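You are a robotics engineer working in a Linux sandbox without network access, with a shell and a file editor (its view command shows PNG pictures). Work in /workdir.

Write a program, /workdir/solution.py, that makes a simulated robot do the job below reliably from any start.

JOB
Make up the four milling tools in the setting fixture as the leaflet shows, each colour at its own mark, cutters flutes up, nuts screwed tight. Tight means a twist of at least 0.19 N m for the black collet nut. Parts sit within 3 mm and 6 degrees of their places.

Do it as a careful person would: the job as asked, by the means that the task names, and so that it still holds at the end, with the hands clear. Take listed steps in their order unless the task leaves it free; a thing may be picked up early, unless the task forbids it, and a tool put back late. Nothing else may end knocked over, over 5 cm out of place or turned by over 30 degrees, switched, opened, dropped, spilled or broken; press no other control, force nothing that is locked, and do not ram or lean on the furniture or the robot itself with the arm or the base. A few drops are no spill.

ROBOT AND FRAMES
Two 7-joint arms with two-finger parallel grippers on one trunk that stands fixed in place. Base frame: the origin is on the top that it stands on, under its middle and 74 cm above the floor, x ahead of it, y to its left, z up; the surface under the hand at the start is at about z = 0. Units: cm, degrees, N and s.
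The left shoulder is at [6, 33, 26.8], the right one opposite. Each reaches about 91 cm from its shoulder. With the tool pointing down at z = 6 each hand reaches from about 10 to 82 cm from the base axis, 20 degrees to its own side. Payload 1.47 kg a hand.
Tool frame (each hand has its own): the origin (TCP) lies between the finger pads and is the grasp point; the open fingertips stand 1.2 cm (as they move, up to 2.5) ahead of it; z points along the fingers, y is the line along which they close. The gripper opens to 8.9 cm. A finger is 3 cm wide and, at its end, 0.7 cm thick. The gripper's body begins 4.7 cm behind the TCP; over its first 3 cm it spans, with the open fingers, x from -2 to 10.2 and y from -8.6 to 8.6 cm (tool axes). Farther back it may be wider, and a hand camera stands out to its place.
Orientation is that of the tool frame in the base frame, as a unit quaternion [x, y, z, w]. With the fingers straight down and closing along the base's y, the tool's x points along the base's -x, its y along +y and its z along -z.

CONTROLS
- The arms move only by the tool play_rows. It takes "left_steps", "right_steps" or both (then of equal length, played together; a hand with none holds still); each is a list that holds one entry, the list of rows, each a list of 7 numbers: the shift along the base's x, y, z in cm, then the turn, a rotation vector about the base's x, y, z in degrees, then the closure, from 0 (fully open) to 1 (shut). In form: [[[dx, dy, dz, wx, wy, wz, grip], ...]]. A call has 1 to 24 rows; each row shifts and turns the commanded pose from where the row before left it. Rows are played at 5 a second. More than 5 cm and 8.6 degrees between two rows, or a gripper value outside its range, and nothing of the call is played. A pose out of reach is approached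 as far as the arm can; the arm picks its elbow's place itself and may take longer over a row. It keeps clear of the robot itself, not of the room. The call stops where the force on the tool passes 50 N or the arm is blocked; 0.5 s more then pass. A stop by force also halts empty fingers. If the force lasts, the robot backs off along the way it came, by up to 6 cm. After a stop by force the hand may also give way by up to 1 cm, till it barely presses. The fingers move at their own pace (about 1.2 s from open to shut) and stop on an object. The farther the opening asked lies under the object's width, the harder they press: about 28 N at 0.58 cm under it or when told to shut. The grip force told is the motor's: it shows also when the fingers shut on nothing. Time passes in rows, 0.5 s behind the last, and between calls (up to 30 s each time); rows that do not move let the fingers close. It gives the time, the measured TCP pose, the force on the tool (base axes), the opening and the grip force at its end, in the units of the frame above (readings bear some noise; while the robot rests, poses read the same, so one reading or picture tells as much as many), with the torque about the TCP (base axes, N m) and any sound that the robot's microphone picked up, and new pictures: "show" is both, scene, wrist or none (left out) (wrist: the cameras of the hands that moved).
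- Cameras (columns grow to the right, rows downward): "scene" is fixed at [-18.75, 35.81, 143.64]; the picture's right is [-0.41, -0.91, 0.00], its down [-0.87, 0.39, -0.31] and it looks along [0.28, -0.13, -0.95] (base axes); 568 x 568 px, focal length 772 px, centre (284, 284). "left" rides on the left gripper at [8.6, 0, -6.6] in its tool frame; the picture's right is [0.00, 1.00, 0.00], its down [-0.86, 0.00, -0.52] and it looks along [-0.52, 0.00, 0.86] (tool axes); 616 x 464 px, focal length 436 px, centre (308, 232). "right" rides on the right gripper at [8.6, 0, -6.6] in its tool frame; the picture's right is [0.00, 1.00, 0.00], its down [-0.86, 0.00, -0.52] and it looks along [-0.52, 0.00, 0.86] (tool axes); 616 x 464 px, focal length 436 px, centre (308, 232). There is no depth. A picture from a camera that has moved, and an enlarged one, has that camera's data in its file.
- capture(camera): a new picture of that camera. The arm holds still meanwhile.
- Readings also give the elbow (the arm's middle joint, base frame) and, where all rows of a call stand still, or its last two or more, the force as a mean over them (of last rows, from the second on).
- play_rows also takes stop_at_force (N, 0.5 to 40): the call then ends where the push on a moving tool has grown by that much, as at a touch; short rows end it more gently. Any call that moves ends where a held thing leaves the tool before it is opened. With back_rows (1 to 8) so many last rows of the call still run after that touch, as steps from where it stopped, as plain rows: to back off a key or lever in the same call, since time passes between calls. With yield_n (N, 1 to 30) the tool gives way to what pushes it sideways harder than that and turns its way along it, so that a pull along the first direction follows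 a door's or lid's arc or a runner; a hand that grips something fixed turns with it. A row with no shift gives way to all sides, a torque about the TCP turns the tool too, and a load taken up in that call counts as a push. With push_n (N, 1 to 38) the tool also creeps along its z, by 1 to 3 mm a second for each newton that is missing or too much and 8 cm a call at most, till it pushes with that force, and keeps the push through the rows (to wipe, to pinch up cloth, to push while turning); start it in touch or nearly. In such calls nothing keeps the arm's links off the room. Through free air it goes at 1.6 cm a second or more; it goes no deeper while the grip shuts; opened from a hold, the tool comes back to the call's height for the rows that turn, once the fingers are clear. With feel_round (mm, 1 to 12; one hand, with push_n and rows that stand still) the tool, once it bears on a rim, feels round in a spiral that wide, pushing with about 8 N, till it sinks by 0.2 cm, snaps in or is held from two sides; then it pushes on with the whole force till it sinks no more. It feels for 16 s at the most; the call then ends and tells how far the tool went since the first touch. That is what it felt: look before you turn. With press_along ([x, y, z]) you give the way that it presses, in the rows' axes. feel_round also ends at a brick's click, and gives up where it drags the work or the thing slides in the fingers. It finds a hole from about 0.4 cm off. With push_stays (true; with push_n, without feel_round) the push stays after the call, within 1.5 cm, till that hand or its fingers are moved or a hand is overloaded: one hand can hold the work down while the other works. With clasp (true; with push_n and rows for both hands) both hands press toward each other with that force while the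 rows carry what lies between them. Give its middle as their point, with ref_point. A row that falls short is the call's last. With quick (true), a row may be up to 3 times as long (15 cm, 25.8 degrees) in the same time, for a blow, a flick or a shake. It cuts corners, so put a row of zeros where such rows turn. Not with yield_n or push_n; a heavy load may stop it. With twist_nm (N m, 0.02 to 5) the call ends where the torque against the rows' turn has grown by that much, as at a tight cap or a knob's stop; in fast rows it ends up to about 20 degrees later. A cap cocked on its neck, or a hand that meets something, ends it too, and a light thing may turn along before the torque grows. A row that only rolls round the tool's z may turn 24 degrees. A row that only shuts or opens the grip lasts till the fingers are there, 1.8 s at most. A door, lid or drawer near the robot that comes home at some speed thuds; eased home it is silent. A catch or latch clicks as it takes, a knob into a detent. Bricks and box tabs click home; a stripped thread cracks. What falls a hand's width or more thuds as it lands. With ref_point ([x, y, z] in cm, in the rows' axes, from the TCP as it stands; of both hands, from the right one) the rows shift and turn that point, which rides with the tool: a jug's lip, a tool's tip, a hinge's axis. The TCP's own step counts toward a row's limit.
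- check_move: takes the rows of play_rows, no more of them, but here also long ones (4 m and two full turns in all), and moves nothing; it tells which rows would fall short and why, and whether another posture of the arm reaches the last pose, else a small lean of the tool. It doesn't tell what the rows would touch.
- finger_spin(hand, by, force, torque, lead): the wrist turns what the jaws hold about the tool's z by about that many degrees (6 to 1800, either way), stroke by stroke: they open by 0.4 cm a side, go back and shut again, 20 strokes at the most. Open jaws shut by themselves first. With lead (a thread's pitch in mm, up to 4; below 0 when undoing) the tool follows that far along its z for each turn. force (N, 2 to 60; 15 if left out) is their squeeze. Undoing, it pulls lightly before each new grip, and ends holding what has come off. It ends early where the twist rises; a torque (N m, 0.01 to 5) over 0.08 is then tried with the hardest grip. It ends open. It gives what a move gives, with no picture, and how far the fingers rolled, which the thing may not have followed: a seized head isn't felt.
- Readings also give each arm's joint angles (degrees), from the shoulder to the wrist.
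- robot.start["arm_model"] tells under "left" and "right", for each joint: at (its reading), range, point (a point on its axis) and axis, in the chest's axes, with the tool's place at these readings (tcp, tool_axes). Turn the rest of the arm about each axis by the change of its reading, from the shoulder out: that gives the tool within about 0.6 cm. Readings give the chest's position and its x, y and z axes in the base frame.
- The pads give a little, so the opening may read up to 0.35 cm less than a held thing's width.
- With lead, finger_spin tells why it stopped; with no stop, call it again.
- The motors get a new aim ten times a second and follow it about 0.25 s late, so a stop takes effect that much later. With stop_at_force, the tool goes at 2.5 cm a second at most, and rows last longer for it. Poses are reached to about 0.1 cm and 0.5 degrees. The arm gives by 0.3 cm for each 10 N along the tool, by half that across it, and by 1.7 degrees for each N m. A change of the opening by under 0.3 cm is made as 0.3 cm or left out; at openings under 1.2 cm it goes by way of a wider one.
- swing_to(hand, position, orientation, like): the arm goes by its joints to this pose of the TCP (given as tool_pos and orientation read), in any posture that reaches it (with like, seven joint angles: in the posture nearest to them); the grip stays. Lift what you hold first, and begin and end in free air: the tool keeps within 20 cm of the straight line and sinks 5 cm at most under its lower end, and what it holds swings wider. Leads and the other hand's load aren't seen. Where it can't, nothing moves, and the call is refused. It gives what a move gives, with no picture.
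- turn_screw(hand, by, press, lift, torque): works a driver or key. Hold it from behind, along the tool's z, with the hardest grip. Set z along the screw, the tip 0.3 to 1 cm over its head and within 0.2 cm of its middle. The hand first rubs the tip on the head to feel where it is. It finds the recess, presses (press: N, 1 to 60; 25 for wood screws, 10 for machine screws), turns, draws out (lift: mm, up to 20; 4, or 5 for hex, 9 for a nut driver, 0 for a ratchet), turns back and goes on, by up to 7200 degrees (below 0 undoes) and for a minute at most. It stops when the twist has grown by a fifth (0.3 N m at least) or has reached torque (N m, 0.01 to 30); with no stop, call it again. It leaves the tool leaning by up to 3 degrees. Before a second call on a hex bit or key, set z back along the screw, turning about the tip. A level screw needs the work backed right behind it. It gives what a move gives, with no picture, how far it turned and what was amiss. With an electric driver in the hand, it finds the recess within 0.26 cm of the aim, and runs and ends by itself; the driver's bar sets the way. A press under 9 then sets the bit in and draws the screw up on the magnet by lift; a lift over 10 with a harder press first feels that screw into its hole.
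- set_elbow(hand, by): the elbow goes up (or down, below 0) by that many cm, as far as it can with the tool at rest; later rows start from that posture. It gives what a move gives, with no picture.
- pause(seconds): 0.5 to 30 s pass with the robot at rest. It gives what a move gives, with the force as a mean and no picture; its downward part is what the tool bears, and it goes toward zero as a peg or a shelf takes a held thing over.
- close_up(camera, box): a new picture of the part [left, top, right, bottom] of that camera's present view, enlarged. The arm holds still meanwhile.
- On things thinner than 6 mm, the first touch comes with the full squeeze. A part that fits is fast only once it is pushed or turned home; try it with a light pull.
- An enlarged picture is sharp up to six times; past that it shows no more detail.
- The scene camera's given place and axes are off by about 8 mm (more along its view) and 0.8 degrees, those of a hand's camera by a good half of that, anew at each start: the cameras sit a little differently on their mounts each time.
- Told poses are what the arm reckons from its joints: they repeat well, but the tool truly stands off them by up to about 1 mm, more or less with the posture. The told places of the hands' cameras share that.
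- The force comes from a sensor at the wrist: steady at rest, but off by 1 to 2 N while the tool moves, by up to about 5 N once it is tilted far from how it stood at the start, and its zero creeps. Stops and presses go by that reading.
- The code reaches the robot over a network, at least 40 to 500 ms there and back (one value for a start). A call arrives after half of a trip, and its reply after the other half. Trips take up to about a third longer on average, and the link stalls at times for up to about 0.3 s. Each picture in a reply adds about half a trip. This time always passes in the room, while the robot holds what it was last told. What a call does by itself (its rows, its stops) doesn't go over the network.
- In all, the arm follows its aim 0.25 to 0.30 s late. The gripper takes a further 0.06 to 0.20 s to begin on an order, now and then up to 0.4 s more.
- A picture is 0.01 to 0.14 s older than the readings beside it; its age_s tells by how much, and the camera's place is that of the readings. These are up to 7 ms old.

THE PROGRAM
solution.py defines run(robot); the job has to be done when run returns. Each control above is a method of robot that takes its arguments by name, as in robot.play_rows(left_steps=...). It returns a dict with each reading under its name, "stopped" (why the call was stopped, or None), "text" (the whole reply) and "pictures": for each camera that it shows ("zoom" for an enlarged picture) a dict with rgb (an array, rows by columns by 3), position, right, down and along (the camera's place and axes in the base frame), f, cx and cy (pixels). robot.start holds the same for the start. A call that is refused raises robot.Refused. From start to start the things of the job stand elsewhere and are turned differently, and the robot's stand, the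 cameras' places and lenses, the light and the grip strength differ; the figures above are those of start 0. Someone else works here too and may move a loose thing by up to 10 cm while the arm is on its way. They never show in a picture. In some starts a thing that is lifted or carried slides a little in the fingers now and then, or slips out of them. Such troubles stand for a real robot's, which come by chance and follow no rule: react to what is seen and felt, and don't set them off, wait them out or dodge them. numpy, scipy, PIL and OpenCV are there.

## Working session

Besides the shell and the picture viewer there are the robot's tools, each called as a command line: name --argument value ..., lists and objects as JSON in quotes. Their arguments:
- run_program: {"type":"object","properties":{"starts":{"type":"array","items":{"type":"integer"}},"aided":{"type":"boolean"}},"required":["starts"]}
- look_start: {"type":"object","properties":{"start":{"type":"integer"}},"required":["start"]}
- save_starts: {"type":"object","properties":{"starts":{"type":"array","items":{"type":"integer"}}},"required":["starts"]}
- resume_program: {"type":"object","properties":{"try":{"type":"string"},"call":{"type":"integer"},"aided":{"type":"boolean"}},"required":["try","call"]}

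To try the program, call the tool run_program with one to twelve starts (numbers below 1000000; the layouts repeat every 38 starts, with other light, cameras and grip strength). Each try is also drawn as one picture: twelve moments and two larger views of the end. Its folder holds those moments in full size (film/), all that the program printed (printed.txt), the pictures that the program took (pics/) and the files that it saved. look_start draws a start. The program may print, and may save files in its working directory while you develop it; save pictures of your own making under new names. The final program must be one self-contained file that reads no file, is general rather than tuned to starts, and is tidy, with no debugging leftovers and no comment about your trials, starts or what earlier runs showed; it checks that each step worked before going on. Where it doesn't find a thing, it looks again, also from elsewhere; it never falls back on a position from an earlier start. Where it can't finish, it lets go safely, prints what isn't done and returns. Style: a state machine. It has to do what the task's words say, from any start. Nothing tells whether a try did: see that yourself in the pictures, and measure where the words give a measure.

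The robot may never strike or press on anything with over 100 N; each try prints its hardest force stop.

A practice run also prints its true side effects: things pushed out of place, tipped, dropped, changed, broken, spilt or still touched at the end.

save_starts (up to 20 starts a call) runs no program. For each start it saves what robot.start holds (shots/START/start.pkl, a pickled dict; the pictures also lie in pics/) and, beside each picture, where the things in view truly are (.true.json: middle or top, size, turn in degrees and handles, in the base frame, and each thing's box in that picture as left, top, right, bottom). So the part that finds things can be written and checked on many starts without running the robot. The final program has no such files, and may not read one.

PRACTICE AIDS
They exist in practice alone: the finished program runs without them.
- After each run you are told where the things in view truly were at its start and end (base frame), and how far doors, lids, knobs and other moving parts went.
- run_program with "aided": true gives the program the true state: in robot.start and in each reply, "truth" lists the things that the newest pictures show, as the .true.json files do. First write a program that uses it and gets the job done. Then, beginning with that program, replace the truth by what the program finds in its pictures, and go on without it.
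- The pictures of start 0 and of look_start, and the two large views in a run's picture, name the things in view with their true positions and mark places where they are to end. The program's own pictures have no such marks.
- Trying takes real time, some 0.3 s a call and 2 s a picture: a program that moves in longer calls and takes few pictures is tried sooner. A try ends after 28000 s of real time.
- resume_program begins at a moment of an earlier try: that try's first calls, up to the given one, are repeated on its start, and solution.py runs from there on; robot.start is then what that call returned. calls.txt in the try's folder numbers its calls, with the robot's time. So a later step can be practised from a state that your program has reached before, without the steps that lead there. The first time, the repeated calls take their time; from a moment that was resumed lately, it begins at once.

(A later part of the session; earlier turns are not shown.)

```bash
cd /workdir && cat tmp/dev.py && cat tmp/build.sh && cat tmp/p_chaos.py && cat tmp/lg.sh && cat tmp/ed.py && wc -l src/*.py
```

```text
# ---------------------------------------------------------------- DEV HARNESS
import pickle as _pickle, time as _time, builtins as _b, traceback as _tb
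_LOG=open('log.txt','w')
def print(*a):
    _b.print(*a,file=_LOG,flush=True)
_T0=[_time.time(),1400]
class _Spy:
    def __init__(s,r):
        s._r=r; s.Refused=r.Refused; s.start=r.start; s.calls=[]; s.truth={}; s._keep('start',{},r.start)
    def _keep(s,name,k,r):
        q=dict(r)
        q['pictures']={c:dict(p,rgb=cv2.imencode('.png',p['rgb'],[cv2.IMWRITE_PNG_COMPRESSION,1])[1]) for c,p in r.get('pictures',{}).items()}
        s.calls.append((name,k,q))
        if r.get('pictures'): s.truth=r.get('truth')
        j=globals().get('_JOB')
        if j:
            tp=lambda p:p and (p.kind,p.colour,p.foot,p.axis,p.slot)
            q['ctx']=dict(state=[f.name for f in _tb.extract_stack() if f.name.upper() in State.__members__ or f.name in('calibrate_arm','find_fixture')],kind=j.kind,colour=j.colour,arm=j.arm.name,part=tp(j.part),held=tp(j.arm.held),fitted={k:tp(p) for k,p in j.bench.fitted.items()},loose=[tp(p) for p in j.bench.loose])
    def __getattr__(s,name):
        def f(**k):
            if _time.time()-_T0[0]>_T0[1]: raise RuntimeError('DEV watchdog')
            try: r=getattr(s._r,name)(**k)
            except s.Refused as e:
                s.calls.append((name,k,{'refused':str(e)})); print('  #%d REFUSED'%(len(s.calls)-1),name,e); raise
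            s._keep(name,k,r); n=len(s.calls)-1
            g=lambda v:','.join('%g'%x for x in v)
            h=k.get('hand') or ('left' if 'left_steps' in k else 'right')
            if 'time_s' in r:
                ex=[l[:160] for l in r['text'].split('\n') if not l.startswith(('left_','right_','chest','time_s','head pan')) and 'allow' not in l and 'so far' not in l]
                print('  #%d'%n,name if name!='play_rows' else len(k[h+'_steps'][0]),h[0],r['time_s'],g(r[h+'_tool_pos']),'yp %.1f,%.1f'%attitude(Rotation.from_quat(r[h+'_orientation']).as_matrix())[:2],'F',g(r[h+'_force']),'Tz',r[h+'_ft_torque'][2],'w',r[h+'_width'],r[h+'_gripper_force'],'j',g(np.round(r[h+'_joint angles'])),*ex)
            else: print('  #%d'%n,name,k.get('camera',''),r['text'][:200] if name=='check_move' else '')
            return r
        return f
_init=Job.__init__
def _init2(s,r): _init(s,r); globals()['_JOB']=s
Job.__init__=_init2
_after=Job.after
def _after2(s,state,trouble):
    r=_after(s,state,trouble)
    if 'truth' in _SPY.start:
        for t in _SPY.capture(camera='scene').get('truth',[]):
            if s.kind and t['name'].endswith(s.kind) and t['name'].split()[0] in (s.colour,'black'): print(' truth',t['name'],t['centre'],t['yaw'],t['tilt'])
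    return r
Job.after=_after2
_run=run
def run(robot):
    spy=_Spy(robot); t0=_T0[0]=_time.time(); c0=_time.process_time()
    globals()['_SPY']=spy
    try: _run(spy)
    except BaseException:
        print(_tb.format_exc()); raise
    finally:
        fr=lambda f:f and (f.origin,f.yaw)
        spy.calls[0][2]['cal']=dict({a.name:(a.camera.mount,a.camera.gains,fr(a.fixture)) for a in _JOB.arms},leaflet=fr(_JOB.bench.leaflet))
        _pickle.dump(spy.calls,open('calls.pkl','wb')); print('REAL %.0f CPU %.0f'%(_time.time()-t0,_time.process_time()-c0))
        for l in [l for l in open('log.txt') if not l.startswith(' ')][-6:]: _b.print(l[:160],end='')
#!/bin/bash
# build.sh final | dev [extra patch files]
cd /workdir
if [ "$1" = final ]; then cat src/*.py | grep -v '# DEV$' > solution.py
else shift; cat src/*.py tmp/dev.py "$@" > solution.py; fi
python3 -m py_compile solution.py && wc -l solution.py; rm -rf __pycache__
# dev only: opens the fingers at a random moment of the carry
_RNG=np.random.default_rng(); _LEFT=dict(holder=1,collet=2,cutter=2,nut=1); _T0[1]=2600
_carry=Job.carry
def carry(s):
    if s.tries[s.step]>1 or _RNG.random()>_LEFT[s.kind]/(4-COLOURS.index(s.colour)): return _carry(s)
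    _LEFT[s.kind]-=1; arm=s.arm; rows=[]
    for step in arm.steps(arm.route(s.plan.hover(arm.held,s.plan.stopover or s.seat),s.bench.obstacles(berth=BERTH),held=arm.held)):
        count=int(max(np.linalg.norm(step[:3])/4.8,np.linalg.norm(step[3:])/8.5))+1; rows+=[step/count]*count
    rows=(rows+[STILL]*3)[:24]; k=_RNG.integers(1,len(rows)); rows=rows[:k+3]
    arm.opening=arm.width+1.0
    a=arm.arguments(rows)
    for r in a[arm.name+'_steps'][0][:k]: r[6]=1.0
    arm.held=None; arm.link.latest=_SPY.play_rows(**a)
    raise PartLost('CHAOS %s'%s.seat)
Job.carry=carry
#!/bin/bash
# lg.sh run from-pattern nth count
f=$(ls -d /workdir/runs/$1 | tail -1)/log.txt
n=$(grep -n "$2" $f | sed -n "${3:-1}p" | cut -d: -f1)
sed -n "$((n-${5:-0})),$((n+${4:-30}))p" $f | sed 's/stopped in row \([0-9]*\) ([a-z]* hand): the force on the tool changed by as much.*/FORCE@\1/; s/stopped in row \([0-9]*\) ([a-z]* hand): the torque grew.*/TWIST@\1/' | sed "s# head pan, tilt: [[][-0-9., ]*[]]##" | if [ -z "$J" ]; then sed 's/ j [-0-9,]*//'; else cat; fi | cut -c1-${W:-260}
def sub(name,*pairs):
    import glob
    f=glob.glob('/workdir/src/%s*'%name)[0]; s=open(f).read()
    for a,b in zip(pairs[::2],pairs[1::2]):
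        assert s.count(a)==1,(name,s.count(a),a[:80])
        s=s.replace(a,b)
    open(f,'w').write(s)
def between(name,start,end,new):
    import glob
    f=glob.glob('/workdir/src/%s*'%name)[0]; s=open(f).read()
    assert s.count(start)==1,(start,s.count(start))
    i=s.index(start); j=s.index(end,i) if end else len(s)
    open(f,'w').write(s[:i]+new+s[j:])
  154 src/10_head.py
  155 src/20_parts.py
  414 src/30_vision.py
  167 src/40_bench.py
  109 src/50_stock.py
  206 src/60_arm.py
  234 src/70_plan.py
  400 src/80_job.py
 1839 total
```

```bash
cd /workdir && cat src/10_head.py src/20_parts.py
```

```text
"""Makes up four milling tools in the setting fixture, in the leaflet's order:
holders, collets, cutters, nuts.

Every part is a body of revolution that is found by fitting its outline to the
pictures of the hand cameras; those are first calibrated on the fixture.
Units are cm, degrees, N and N m; poses are in the base frame unless noted.
"""
from collections import Counter
from contextlib import suppress
from copy import copy
from dataclasses import dataclass, replace
from enum import Enum, auto
from functools import cache, cached_property
from itertools import combinations, product

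import cv2
import numpy as np
from scipy.optimize import least_squares
from scipy.spatial.transform import Rotation

UP = np.array([0.0, 0.0, 1.0])


class Trouble(Exception):
    """A step did not work as it should."""


class PartLost(Trouble):
    """The part is not where it was believed to be."""


# ---------------------------------------------------------------- geometry

def wrap(angle, period=360.0):
    return (angle + period / 2) % period - period / 2


def unit(v):
    return v / np.maximum(np.linalg.norm(v, axis=-1, keepdims=True), 1e-9)


def heading(v):
    return np.degrees(np.arctan2(v[1], v[0]))


def direction(angle):
    a = np.radians(angle)
    return np.stack([np.cos(a), np.sin(a), np.zeros_like(a)], axis=-1)


def angle_between(a, b):
    return np.degrees(np.arctan2(np.linalg.norm(np.cross(a, b)), a @ b))


def flat_distance(a, b):
    return np.hypot(a[0] - b[0], a[1] - b[1])


def turn(vector):
    """The matrix of a rotation vector."""
    return cv2.Rodrigues(np.radians(np.asarray(vector, float)))[0]


def turn_vector(matrix):
    return Rotation.from_matrix(matrix).as_rotvec(degrees=True)


def turn_onto(a, b):
    """The least rotation that takes direction a to direction b."""
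    return turn(unit(np.cross(a, b)) * angle_between(a, b))


def tool_axes(yaw, pitch=0.0, bank=0.0):
    """Fingers down with the camera's side toward yaw; pitch swings the fingertips to that side and bank across it."""
    return turn([0, 0, yaw]) @ turn([180 + bank, 0, 0]) @ turn([0, pitch, 0])


def attitude(axes):
    """Yaw, pitch and bank of a tool."""
    yaw, bank = wrap(heading(axes[:, 1]) + 90), angle_between(axes[:, 1], UP) - 90
    fingers = tool_axes(yaw, 0.0, bank).T @ axes[:, 2]
    return yaw, np.degrees(np.arctan2(fingers[0], fingers[2])), bank


def box_points(xs, ys, zs, spacing=np.inf):
    """A grid of points that fills a box; by default only its corners."""
    ticks = [np.linspace(a, b, 2 + int(abs(b - a) / spacing)) for a, b in (xs, ys, zs)]
    return np.array(list(product(*ticks)))


@dataclass(frozen=True, eq=False)
class Pose:
    """The place and the axes of a tool frame."""
    position: np.ndarray
    axes: np.ndarray

    def raised(self, by):
        return Pose(self.position + by * UP, self.axes)

    def no_lower_than(self, z):
        return self.raised(max(z - self.position[2], 0))

    def moved(self, shift=0.0, rotation=np.eye(3), pivot=np.zeros(3)):
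        return Pose(rotation @ (self.position - pivot) + pivot + shift, rotation @ self.axes)

    def to_base(self, part):
        return part.moved(self.position, self.axes)

    def to_tool(self, part):
        return part.moved(-self.position, self.axes.T, self.position)


# ---------------------------------------------------------------- the hand

FULL_OPENING = 8.9
CAMERA_PLACE = np.array([8.63, 0.0, -6.63])
CAMERA_AXES = turn([0, -31.15, 0]) @ turn([0, 0, 90])


def fingertip_lead(opening):
    """How far the fingertips stand ahead of the TCP."""
    return np.interp(opening, [0, 2.5, 4.2, 6.0, 7.5, FULL_OPENING], [2.5, 2.5, 2.4, 2.15, 1.75, 1.2])


def finger_boxes(opening):
    """Pad, finger, joint and link of both fingers as (x, y, z) ranges in the tool frame."""
    half, tip = opening / 2, fingertip_lead(opening)
    return [((-wide, wide), (side * half, side * (half + thick)), (-4.7, tip - short)) for side in (-1, 1)
            for wide, thick, short in ((1.5, 0.7, 0.0), (0.9, 1.4, 1.1), (1.5, 2.0, 3.7), (0.8, 3.5, 4.8))]


def body_boxes(opening):
    """The same for knuckles, gripper body, the box on its back, camera, bracket and wrist."""
    knuckle = np.interp(opening, [0, 3.7, 6.2, FULL_OPENING], [5.3, 6.9, 7.9, 8.6])
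    return [((-0.8, 0.8), (-knuckle, knuckle), (-8.5, fingertip_lead(opening) - 6.0)),
            ((-2.3, 2.3), (-5.3, 5.3), (-7.7, -4.7)), ((-3.6, 3.6), (-5.2, 5.2), (-14, -7.7)),
            ((-6, -3), (-1.7, 1.7), (-12.2, -7.9)), ((7.1, 11.3), (-2.3, 2.3), (-10, -6.0)),
            ((3.6, 8), (-0.9, 0.9), (-12.6, -9.2)), ((-4, 4), (-4, 5.4), (-21, -14)), ((-5, 5), (-5, 5), (-29, -21))]


def hand_boxes(opening):
    return finger_boxes(opening) + body_boxes(opening)


def clearances(pose, boxes, obstacles):
    """How far each box of the hand stays from the bench and from the obstacles, each a post up to its point."""
    boxes = np.array(boxes, float)
    centres, halves = pose.position + boxes.mean(axis=2) @ pose.axes.T, np.ptp(boxes, axis=2) / 2
    gaps = centres[:, 2] - halves @ abs(pose.axes[2])
    low, high = centres.min(axis=0) - 10, centres.max(axis=0) + [10, 10, np.inf]
    near = obstacles[((obstacles > low) & (obstacles < high)).all(axis=1)]
    offsets = np.minimum(near - centres[:, None], [np.inf, np.inf, 0.0])
    outside = np.maximum(abs(offsets @ pose.axes) - halves[:, None], 0)
    return np.minimum(gaps, np.sqrt((outside ** 2).sum(axis=2).min(axis=1, initial=100.0)))


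# ---------------------------------------------------------------- the parts

COLOURS = ("red", "yellow", "green", "blue")
KINDS = ("holder", "collet", "cutter", "nut")
SHANK = {"red": 0.6, "yellow": 0.8, "green": 1.0, "blue": 1.2}
SLOT_WIDTH = 1.55
NOTCH_EDGE = ((8.6, 2.0), (8.6, 2.15), (8.6, 2.3), (8.6, 2.42), (7.7, 2.25), (7.64, 2.31), (7.58, 2.37), (7.52, 2.43))


@dataclass(frozen=True)
class Shape:
    """A body of revolution. Heights count from its foot."""
    profile: tuple      # (height, radius) from the foot to the top
    painted: tuple      # the heights between which it bears its colour
    bores: tuple        # radii of the openings in its foot and in its top
    hold: float         # height at which it is gripped when it stands
    holds: tuple        # and when it has fallen; by the first it can be put in at once
    stored: float       # z of the foot in its stand or block
    rack: float         # z of the top of that stand or block
    seated: float       # z of the foot when it has been put in; a nut then rests on the thread
    entry: float        # z of the top of what it goes into or over
    caught: float       # z of the foot under which it is sure to stay in

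    @property
    def length(self):
        return self.profile[-1][0]

    @property
    def radius(self):
        return max(r for _, r in self.profile)

    @cached_property
    def width(self):
        return 2 * self.radius_at(self.hold)

    def radius_at(self, height):
        heights, radii = np.array(self.profile).T
        return np.interp(height, heights + np.arange(len(heights)) * 1e-5, radii, left=0, right=0)


@cache
def shape_of(kind, colour):
    if kind == "holder":
        profile = ((0, 0.4), (0.25, 0.62), (0.75, 0.62), (1.0, 0.45), (1.8, 0.45), (1.8, 0.8), (2.15, 0.8),
                   (2.15, 0.9), (7.0, 1.58), (7.0, 2.5), (7.45, 2.5), (7.8, 2.15), (8.15, 2.5), (8.6, 2.5),
                   (8.6, 1.8), (10.3, 1.8), (10.4, 1.6), (11.85, 1.6), (12.0, 1.5))
        return Shape(profile, (8.6, 10.4), (0.0, 1.35), 9.5, (7.9, 10.6, 5.2), 0.8, 7.8, 0.8, 9.0, 3.6)
    if kind == "nut":
        profile = ((0, 2.0), (0.06, 2.1), (2.25, 2.1), (2.6, 1.82))
        return Shape(profile, (0, 2.6), (1.76, 0.95), 1.3, (1.3,), 0.0, 0.0, 12.15, 18.6, 13.6)
    radius = SHANK[colour] / 2
    if kind == "collet":
        profile = ((0, 0.8), (0.13, 0.95), (2.3, 1.24), (3.25, 1.24), (3.4, 1.1))
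        return Shape(profile, (2.3, 3.4), (radius, radius + 0.14), 2.7, (2.7, 1.7), 0.58, 1.8, 10.65, 12.8, 12.0)
    profile = ((0, radius - 0.12), (0.11, radius), (4.0, radius), (5.3, radius), (8.0, radius))
    return Shape(profile, (4.0, 5.3), (0.0, 0.0), 6.0, (6.0, 4.0, 1.5), 0.8, 2.8, 10.6, 14.0, 12.6)


@dataclass(frozen=True, eq=False)
class Part:
    """A part at a pose."""
    kind: str
    colour: str
    foot: np.ndarray
    axis: np.ndarray
    slot: np.ndarray = None     # points along the drive slots of a holder
    floor: float = 0.0          # z of what it stands in or lies on

    def __str__(self):
        return f"{self.colour} {self.kind}"

    @cached_property
    def shape(self):
        return shape_of(self.kind, self.colour)

    @property
    def middle(self):
        """The middle of the painted stretch."""
        return self.at(np.mean(self.shape.painted))

    @cached_property
    def tilt(self):
        return angle_between(self.axis, UP)

    @property
    def standing(self):
        return self.tilt < 12

    @cached_property
    def cloud(self):
        """Points all over its surface."""
        heights = np.arange(0.8, self.shape.length - 0.5, 1.2)
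        return self.rings([*self.shape.profile, *zip(heights, self.shape.radius_at(heights))], 10).reshape(-1, 3)

    def at(self, height):
        return self.foot + np.multiply.outer(height, self.axis)

    def moved(self, shift=0.0, rotation=np.eye(3), pivot=np.zeros(3)):
        slot = None if self.slot is None else rotation @ self.slot
        return replace(self, foot=rotation @ (self.foot - pivot) + pivot + shift, axis=rotation @ self.axis, slot=slot)

    def across(self, toward):
        """Two axes square to its own, the first on the side of the given point."""
        second = unit(np.cross(self.axis, toward - self.foot + 1e-6))
        return np.cross(second, self.axis), second

    def rings(self, profile, count):
        first, second = self.across(self.foot + [0.6, 0.7, 0.3])
        spokes = direction(np.arange(count) * 360 / count)[:, :2] @ np.array([first, second])
        return np.array([self.at(height) + radius * spokes for height, radius in profile])

    def hides(self, points, eye):
        """For each point, whether this part stands between it and the eye."""
        steps = np.geomspace(0.06, 12, 48)
        way = points[:, None] + unit(eye - points)[:, None] * steps[:, None] - self.foot
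        height = way @ self.axis
        radius = np.sqrt(np.maximum((way ** 2).sum(-1) - height ** 2, 0))
        inner = np.minimum(self.shape.radius_at(height - 0.01), self.shape.radius_at(height + 0.01))
        return (radius < inner - 0.012).any(axis=1)

    def outline(self, eye):
        """Points and tangents of the rims and flanks that the eye sees."""
        shape = self.shape
        first, second = self.across(eye)
        away, above = (eye - self.foot) @ first, (eye - self.foot) @ self.axis
        points, tangents = [], []
        for height, radius in (*shape.profile, *zip((0, shape.length), shape.bores)):
            if radius > 0:
                spokes = direction(np.linspace(0, 360, 20 + int(radius * 20), endpoint=False))[:, :2]
                points.append(self.at(height) + radius * spokes @ np.array([first, second]))
                tangents.append(spokes @ np.array([second, -first]))
        for (h0, r0), (h1, r1) in zip(shape.profile, shape.profile[1:]):
            slope = (r1 - r0) / max(h1 - h0, 1e-6)
            cosine = (r0 + slope * (above - h0)) / max(away, 1e-6)
            if h1 - h0 > 0.6 and abs(cosine) < 0.95:
                heights = np.arange(h0 + 0.15, h1 - 0.1, 0.15)
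                for side in (-1, 1):
                    spoke = cosine * first + side * np.sqrt(1 - cosine ** 2) * second
                    points.append(self.at(heights) + np.outer(r0 + slope * (heights - h0), spoke))
                    tangents.append(np.tile(self.axis + slope * spoke, (len(heights), 1)))
        points, tangents = np.vstack(points), np.vstack(tangents)
        seen = ~self.hides(points, eye)
        if self.kind == "cutter":
            seen &= abs((points - self.foot) @ self.axis - shape.painted[0]) > 0.001    # that rim of the band is blurred
        return points[seen], tangents[seen]


def upright(kind, colour, place, z, floor):
    return Part(kind, colour, np.array([place[0], place[1], z], float), UP, floor=floor)


def on_bench(part):
    return part.moved(-part.cloud[:, 2].min() * UP)
```

```bash
cd /workdir && cat src/80_job.py
```

```text
# ---------------------------------------------------------------- the state machine

TIGHT = 0.28            # the twist that a nut has to bear; the job asks for 0.19
MOST_TRIES = 10         # with one part
PRESENT = 0.33          # the least likeness of a part that is there
AIMS = ((0, 0), (0, 0), (0.3, 0), (-0.3, 0), (0, 0.25), (0, -0.25), (0.6, 0), (-0.6, 0))


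class State(Enum):
    SURVEY = auto()
    CHOOSE = auto()
    SEARCH = auto()
    APPROACH = auto()
    GRASP = auto()
    CARRY = auto()
    LAY_DOWN = auto()
    INSERT = auto()
    RELEASE = auto()
    SCREW = auto()
    RECOVER = auto()
    FINISH = auto()
    DONE = auto()


class Job:
    """Each state is the method of that name; it gives the next state."""

    def __init__(self, robot):
        link = Link(robot)
        self.arms = [Arm(link, "left"), Arm(link, "right")]
        self.arm = self.arms[0]         # the one at work; the other is parked
        self.bench = Bench()
        self.kind = self.colour = None  # the step at hand
        self.plan = self.view = None
        self.last_seen = None           # where a part has gone out of sight
        self.tight, self.tries, self.failed = set(), Counter(), []

    @property
    def step(self):
        return self.kind, self.colour

    @property
    def grip(self):
        return self.plan.grip

    @property
    def seat(self):
        return seat(self.arm.fixture, *self.step)

    # ------------------------------------------------------------ moving and looking

    def travel(self, goal, **options):
        return self.arm.go(*self.arm.route(goal, self.bench.obstacles(berth=BERTH), held=self.arm.held), **options)

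    def use(self, arm):
        if arm is not self.arm:
            self.travel(self.arm.parking())
            self.arm = arm

    def look_around(self, target, distance, rolls, pitch=0.0):
        """Views of the target from those sides that the arm at work can get to."""
        arm, views = self.arm, []
        arm.opening = FULL_OPENING
        for roll in sorted(rolls, reverse=bool(arm.polar()[3] > 0)):
            pose = vantage(target, distance, arm.azimuth(target) + roll, pitch)
            if arm.cost(pose, FULL_OPENING, self.bench.obstacles()) < 2:
                way = arm.route(pose, self.bench.obstacles(berth=BERTH))
                if arm.can_follow(thinned(way)):
                    with suppress(Trouble):
                        views.append(arm.go(*way, look=True))
        return views

    def find_fixture(self):
        for x, y in product((33.0, 48.0), (0.0, 25.0, -15.0)):
            fixture, _ = find_marks(self.travel(Pose(np.array([x, y, HIGH]), tool_axes(0.0, 12.0)), look=True))
            if fixture:
                return fixture
        raise Trouble("the fixture was not found")

    def calibrate_arm(self, views):
        arm, fixture = self.arm, self.bench.fixture
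        for distance in (21.0, 26.0):
            views = views + self.look_around(fixture.origin, distance, (-110, 0, 110))
            arm.fixture, share = calibrate(arm.camera, views, fixture)
            print(" calibration", arm.name, arm.fixture, share, arm.camera.mount.round(2), arm.camera.gains.round(2))  # DEV
            if share > 0.5:
                return
        raise Trouble(f"the {arm.name} camera does not show the fixture clearly")

    def arms_for(self, place):
        """Both arms, first the one that is better placed to look there."""
        return sorted(self.arms, key=lambda arm: abs(flat_distance(place, arm.base) - 38) - 8 * (arm is self.arm))

    def candidates(self):
        return [part for part in self.bench.loose if (part.kind, part.colour) == (self.kind, self.seat.colour)]

    def note_if_seated(self, views):
        """Takes the step as done if the views show its part in place."""
        others = self.bench.stack(self.colour)
        shifts = np.pad(box_points((-0.1, 0.1), (-0.1, 0.1), (-0.6, 1.6), 0.1), ((0, 0), (0, 3)))
        alike, found = best_motion(views, self.seat, shifts, others)
        proud = found.foot[2] - self.seat.foot[2]
        print(" seated", found, round(alike, 2), (found.foot - self.seat.foot).round(2))  # DEV
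        if alike > PRESENT and proud < 0.3:
            self.bench.fitted[self.step] = self.seat
        return self.step in self.bench.fitted

    def examine(self, point):
        """Looks closely at a place; tells whether the part at hand was found there."""
        bench, sought, views = self.bench, self.seat, []
        for arm, (pitch, rolls) in product(self.arms_for(point), ((0, (-120, -40, 40, 120)), (22, (-140, -80, 0, 80, 140)))):
            if len(views) > 5:
                break
            self.use(arm)
            views += self.look_around(point, 26.0, rolls, pitch)
            if len(views) < 2:
                continue
            if flat_distance(point, sought.foot) < 3 and self.note_if_seated(views):
                return True
            blinded = bench.unexplained(views)
            near = [place for _, place in sightings(blinded, sought.kind, sought.colour) if np.linalg.norm(place - point) < 4]
            if near:
                _, part = find_pose(blinded, sought.kind, sought.colour, near[0])
                scores = sorted(likeness(view, part)[0] for view in blinded)
                print(" examine", part, part.at(part.shape.length / 2).round(2), round(part.tilt), np.round(scores, 2))  # DEV
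                if scores[-2] > 0.5 and all(np.linalg.norm(part.middle - other.middle) > 0.8 for other in bench.parts()):
                    bench.add(find_slot(views, part) if part.kind == "holder" and part.standing else part)
                    return True
        return False

    def make_plan(self, part):
        """The best plan for the part that the robot can follow, if there is one. Its arm is then at work."""
        planner = Planner(self.arms, self.bench, part, self.colour)
        plans, complete = planner.direct(part), False
        shunned = [plan for plan in self.failed if flat_distance(plan.grip.part.foot, part.foot) < 2]

        def cost(plan):
            return plan.cost + sum(plan.kinship(other) for other in shunned)

        for _ in range(40):
            if not complete and min(map(cost, plans), default=np.inf) > 10:
                plans, complete = plans + planner.stopovers(), True
            if not plans:
                break
            plan = min(plans, key=cost)
            self.use(plan.arm)
            self.arm.lift_elbow()
            if self.arm.can_follow(planner.rehearsal(plan)):
                print(" plan", part, part.foot.round(2), round(part.tilt), part.floor, self.arm.name, "cost %.1f hold %.1f w %.1f" % (plan.cost, plan.grip.hold, plan.grip.width), np.round(attitude(plan.grip.axes)), np.round(attitude(plan.put)), plan.stopover and plan.stopover.middle.round())  # DEV
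                return plan
            plans.remove(plan)
            shunned.append(plan)
        return None

    def locate(self, views, reach):
        """Takes the true place of the part at hand from close views."""
        part = self.grip.part
        self.bench.forget(part)
        alike, guess = best_motion(views, part, level_shifts(reach))
        if alike < PRESENT:
            self.last_seen = part.middle
            raise PartLost(f"the {part} is no longer where it was")
        found = fit_part(views, guess, (0.5, 0.5, 0.04, 0.3, 0.3, 1.0))
        print(" locate", part, round(alike, 2), (found.foot - part.foot).round(2), round(found.tilt, 1))  # DEV
        self.bench.loose.append(found if part.slot is None else find_slot(views, found))
        self.plan = replace(self.plan, grip=replace(self.grip, part=self.bench.loose[-1]))

    def let_go(self, clear_of):
        """Opens the fingers and lifts them over that height; gives a view from there."""
        arm = self.arm
        arm.held = None
        arm.grip(min(arm.width + 2.0, FULL_OPENING))
        return arm.go(arm.pose.no_lower_than(clear_of + 5.5), stride=2.0, look=True)

    def set_down(self, axes, place):
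        """Lowers the held part to that place till it touches, and lets go of it."""
        arm = self.arm
        arm.follow([bring(axes, arm.held, place).raised(-0.3)], stride=0.3, stop_at_force=4)
        self.last_seen = place.middle
        self.let_go(place.cloud[:, 2].max())

    # ------------------------------------------------------------ the states

    def survey(self):
        """Finds fixture, leaflet and parts, and calibrates both cameras."""
        for self.arm in sorted(self.arms, key=lambda arm: -arm.side * arm.pose.position[1]):
            self.arm.go(self.arm.pose.no_lower_than(HIGH))
            self.travel(self.arm.parking())
        bench, views, far = self.bench, [], {}
        bench.fixture = self.find_fixture()
        for arm in self.arms:
            self.use(arm)
            far[arm] = [self.travel(vantage(bench.fixture.origin, 40.0, 0.0, 10.0), look=True)]
            side = np.array([34.0, bench.fixture.origin[1] + 35.0 * arm.side, 0.0])
            views += far[arm] + self.look_around(side, 48.0, (-120, -40, 40, 120))
        bench.leaflet, _ = find_leaflet(views, bench.fixture)
        for arm in reversed(self.arms):
            self.use(arm)
            self.calibrate_arm(far[arm])
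        for view in views:
            view.refresh()
        bench.fixture = self.arm.fixture
        bench.leaflet, _ = find_leaflet(views, bench.fixture)
        for kind in KINDS:
            bench.take_stock(views, kind)
        return State.CHOOSE

    def choose(self):
        """Takes up the next step of the leaflet that is still open."""
        for self.kind, self.colour in product(KINDS, COLOURS):
            ready = len(self.bench.stack(self.colour)) == KINDS.index(self.kind)
            slack = self.kind == "nut" and self.step in self.bench.fitted and self.colour not in self.tight
            if (ready or slack) and self.tries[self.step] < MOST_TRIES:
                self.tries[self.step] += 1
                if slack:
                    return State.SCREW
                return State.APPROACH if self.candidates() and self.last_seen is None else State.SEARCH
            if ready:
                self.last_seen = None
        return State.FINISH

    def search(self):
        """Looks for the part, first where it was last and then all over the bench."""
        bench, sought, tried = self.bench, self.seat, []
        origin, self.last_seen = sought.middle if self.last_seen is None else self.last_seen, None
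        spots = [origin, *bench.fixture.to_base(list(product((-12, 14), (-50, -25, 0, 25, 50), [0])))]
        for spot in sorted(spots, key=lambda spot: flat_distance(spot, origin)):
            self.use(self.arms_for(spot)[0])
            views = bench.unexplained(self.look_around(spot * [1, 1, 0], 42.0, (-100, -35, 35, 100), 10.0))
            leads = [(support - flat_distance(point, origin) / 25, point) for support, point in sightings(views, sought.kind, sought.colour)
                     if support > 1.4 and bench.open_ground(point)]
            print(" leads", [(round(a, 1), *b.round()) for a, b in sorted(leads, key=lambda lead: -lead[0])[:8]])  # DEV
            for _, point in sorted(leads, key=lambda lead: -lead[0])[:12]:
                if all(np.linalg.norm(point - other) > 3 for other in tried):
                    if self.examine(point):
                        return State.CHOOSE if self.step in bench.fitted else State.APPROACH
                    tried.append(point)
        if self.candidates():
            return State.APPROACH
        self.tries[self.step] = MOST_TRIES
        raise Trouble(f"the {sought} is nowhere to be seen")

    def approach(self):
        """Plans the transfer, goes over the part and looks at it."""
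        for part in sorted(self.candidates(), key=lambda part: (part.standing, flat_distance(part.foot, self.seat.foot))):
            self.plan = self.make_plan(part)
            if self.plan:
                self.arm.opening = self.grip.opening
                self.view = self.travel(self.grip.over, look=True)
                self.locate([self.view], 2.0)
                return State.GRASP
        raise Trouble(f"no hand can take the {self.seat} to its place")

    def grasp(self):
        arm = self.arm
        arm.go(self.grip.over.raised(-2.0))
        self.locate([self.view, arm.go(self.grip.pose.raised(0.2), stride=0.5, stop_at_force=8, look=True)], 0.5)
        part = self.grip.part
        arm.go(self.grip.pose)
        arm.grip(0.0)
        if not least_width(part) < arm.width < self.grip.width + 0.5:
            raise Trouble(f"the fingers did not close on the {part}")
        arm.held = self.grip.held.moved((self.grip.pose.position - arm.pose.position) @ arm.pose.axes * [1, 0, 1])
        self.bench.forget(part)
        free = arm.pose.moved(self.bench.way_out(part)).raised(0.5)
        arm.go(free, free.raised(lift_out(part)), stride=1.2)
        return State.CARRY

    def carry(self):
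        arm, plan = self.arm, self.plan
        view = self.travel(plan.hover(arm.held, plan.stopover or self.seat), look=True)
        if plan.stopover:
            return State.LAY_DOWN
        arm.held = find_held(view, arm.held, self.grip.hold)
        return State.INSERT

    def lay_down(self):
        self.set_down(self.plan.put, self.plan.stopover)
        return State.CHOOSE

    def insert(self):
        """Lowers the part till it touches. If it has met a rim, lifts it, looks at it and aims anew."""
        arm, goal = self.arm, self.seat
        level = tool_axes(attitude(self.plan.put)[0])
        for aim in AIMS:
            home = bring(self.plan.put, arm.held, goal).moved(level[:, :2] @ aim)
            arm.go(home.raised(plunge(goal)))
            for height, stride in ((plunge(goal) - HOVER - 0.5, 0.25), (-0.3, 0.45)):
                arm.follow([home.raised(height)], stride=stride, stop_at_force=5)
                if arm.stopped:
                    break
            arm.check_hold()
            print(" proud", round(arm.pose.to_base(arm.held).foot[2] - goal.foot[2], 2))  # DEV
            if arm.pose.to_base(arm.held).foot[2] < goal.shape.caught:
                return State.RELEASE
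            arm.held = find_held(arm.go(home.raised(plunge(goal)), stride=1.0, look=True), arm.held, self.grip.hold)
        raise Trouble(f"the {goal} does not go in")

    def release(self):
        """Lets go of the part and makes sure that it is home."""
        self.last_seen = self.seat.middle
        view = self.let_go(max(part.cloud[:, 2].max() for part in (self.seat, *self.bench.stack(self.colour))))
        if not self.note_if_seated([view]):
            raise PartLost(f"the {self.seat} is not seen in its place")
        self.last_seen = None
        return State.CHOOSE

    def screw(self):
        """Turns the nut on, stroke by stroke, till it bears the twist."""
        sweeps = {arm: free_sweep(arm, self.bench, self.colour) for arm in self.arms}
        self.use(min(self.arms, key=lambda arm: sweeps[arm][0] + (arm is not self.arm)))
        arm, (_, low, high) = self.arm, sweeps[self.arm]
        nut, turned = self.seat, 0.0

        def on_nut(roll):
            sunk = min(turned / 360 * THREAD_PITCH, THREAD_DEPTH)
            return Grip(nut, nut.shape.hold, arm.azimuth(nut.foot) + roll).pose.raised(-sunk)

        def take_hold(roll):
            """Grips the nut anew at that roll; gives the twist that the wrist reads unloaded."""
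            arm.grip(nut.shape.width + 1.0)
            arm.roll_by(roll - arm.polar()[3])
            arm.go(on_nut(roll))
            zero = arm.reading("ft_torque")[2]
            arm.grip(0.0)
            if abs(arm.width - nut.shape.width) > 0.35:
                raise Trouble("the fingers did not close on the nut")
            return zero

        def pull_tight():
            zero = take_hold(max(arm.polar()[3], low + 60))
            arm.roll_by(-36, pace=3.0, twist_nm=TIGHT, push_n=3)
            for _ in range(6):
                arm.roll_by(-4, pace=3.0)
                if arm.reading("ft_torque")[2] - zero >= TIGHT:
                    return True
            return False

        arm.opening = nut.shape.width + 2.0
        self.travel(on_nut(high).raised(8.0))
        arm.go(on_nut(high), stride=0.5, stop_at_force=8)
        while True:
            take_hold(high)
            turned += max(-arm.roll_by(low - high, push_n=3, twist_nm=0.15), 200 if arm.stopped else 50)
            if arm.stopped and pull_tight():
                break
            if turned > 1800:
                raise Trouble("the nut turns without getting tight")
        print(" tight", round(turned), arm.reading("ft_torque")[2])  # DEV
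        self.view = self.let_go(nut.shape.entry)
        self.tight.add(self.colour)
        return State.CHOOSE

    def recover(self):
        """Frees the hand after a step that went wrong; a part that it still holds goes back to where it was."""
        arm = self.arm
        if arm.held:
            home = replace(self.grip.part, slot=None)
            self.travel(bring(self.grip.axes, arm.held, home).raised(lift_out(home) + 0.5))
            self.set_down(self.grip.axes, home)
        arm.grip(min(arm.width + 2.0, FULL_OPENING))
        arm.follow([arm.pose.no_lower_than(24.0)], stride=2.0)
        return State.CHOOSE

    def finish(self):
        self.travel(self.arm.parking())
        return State.DONE

    def after(self, state, trouble):
        """The state that follows on a trouble."""
        print(f"{state.name.lower()}: {trouble}")
        if isinstance(trouble, PartLost):
            self.last_seen = self.arm.pose.position if self.last_seen is None else self.last_seen
        elif self.plan and state in (State.APPROACH, State.GRASP, State.CARRY, State.INSERT):
            self.failed.append(self.plan)
            self.bench.forget(self.grip.part)
            self.last_seen = self.grip.part.middle
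        if state is State.RECOVER:
            self.arm.held = None
        return {State.SURVEY: State.FINISH, State.RECOVER: State.CHOOSE, State.FINISH: State.DONE}.get(state, State.RECOVER)

    def report(self):
        undone = [f"{colour} {kind} not fitted" for kind, colour in product(KINDS, COLOURS)
                  if (kind, colour) not in self.bench.fitted]
        undone += [f"{colour} nut not tight" for colour in COLOURS if colour not in self.tight]
        print("Not done: " + ", ".join(undone) if undone else "All four tools are made up.")


def run(robot):
    job, state = Job(robot), State.SURVEY
    while state is not State.DONE:
        try:
            print(" STATE", state.name, job.kind, job.colour)  # DEV
            state = getattr(job, state.name.lower())()
        except (Trouble, robot.Refused) as trouble:
            state = job.after(state, trouble)
    job.report()
```

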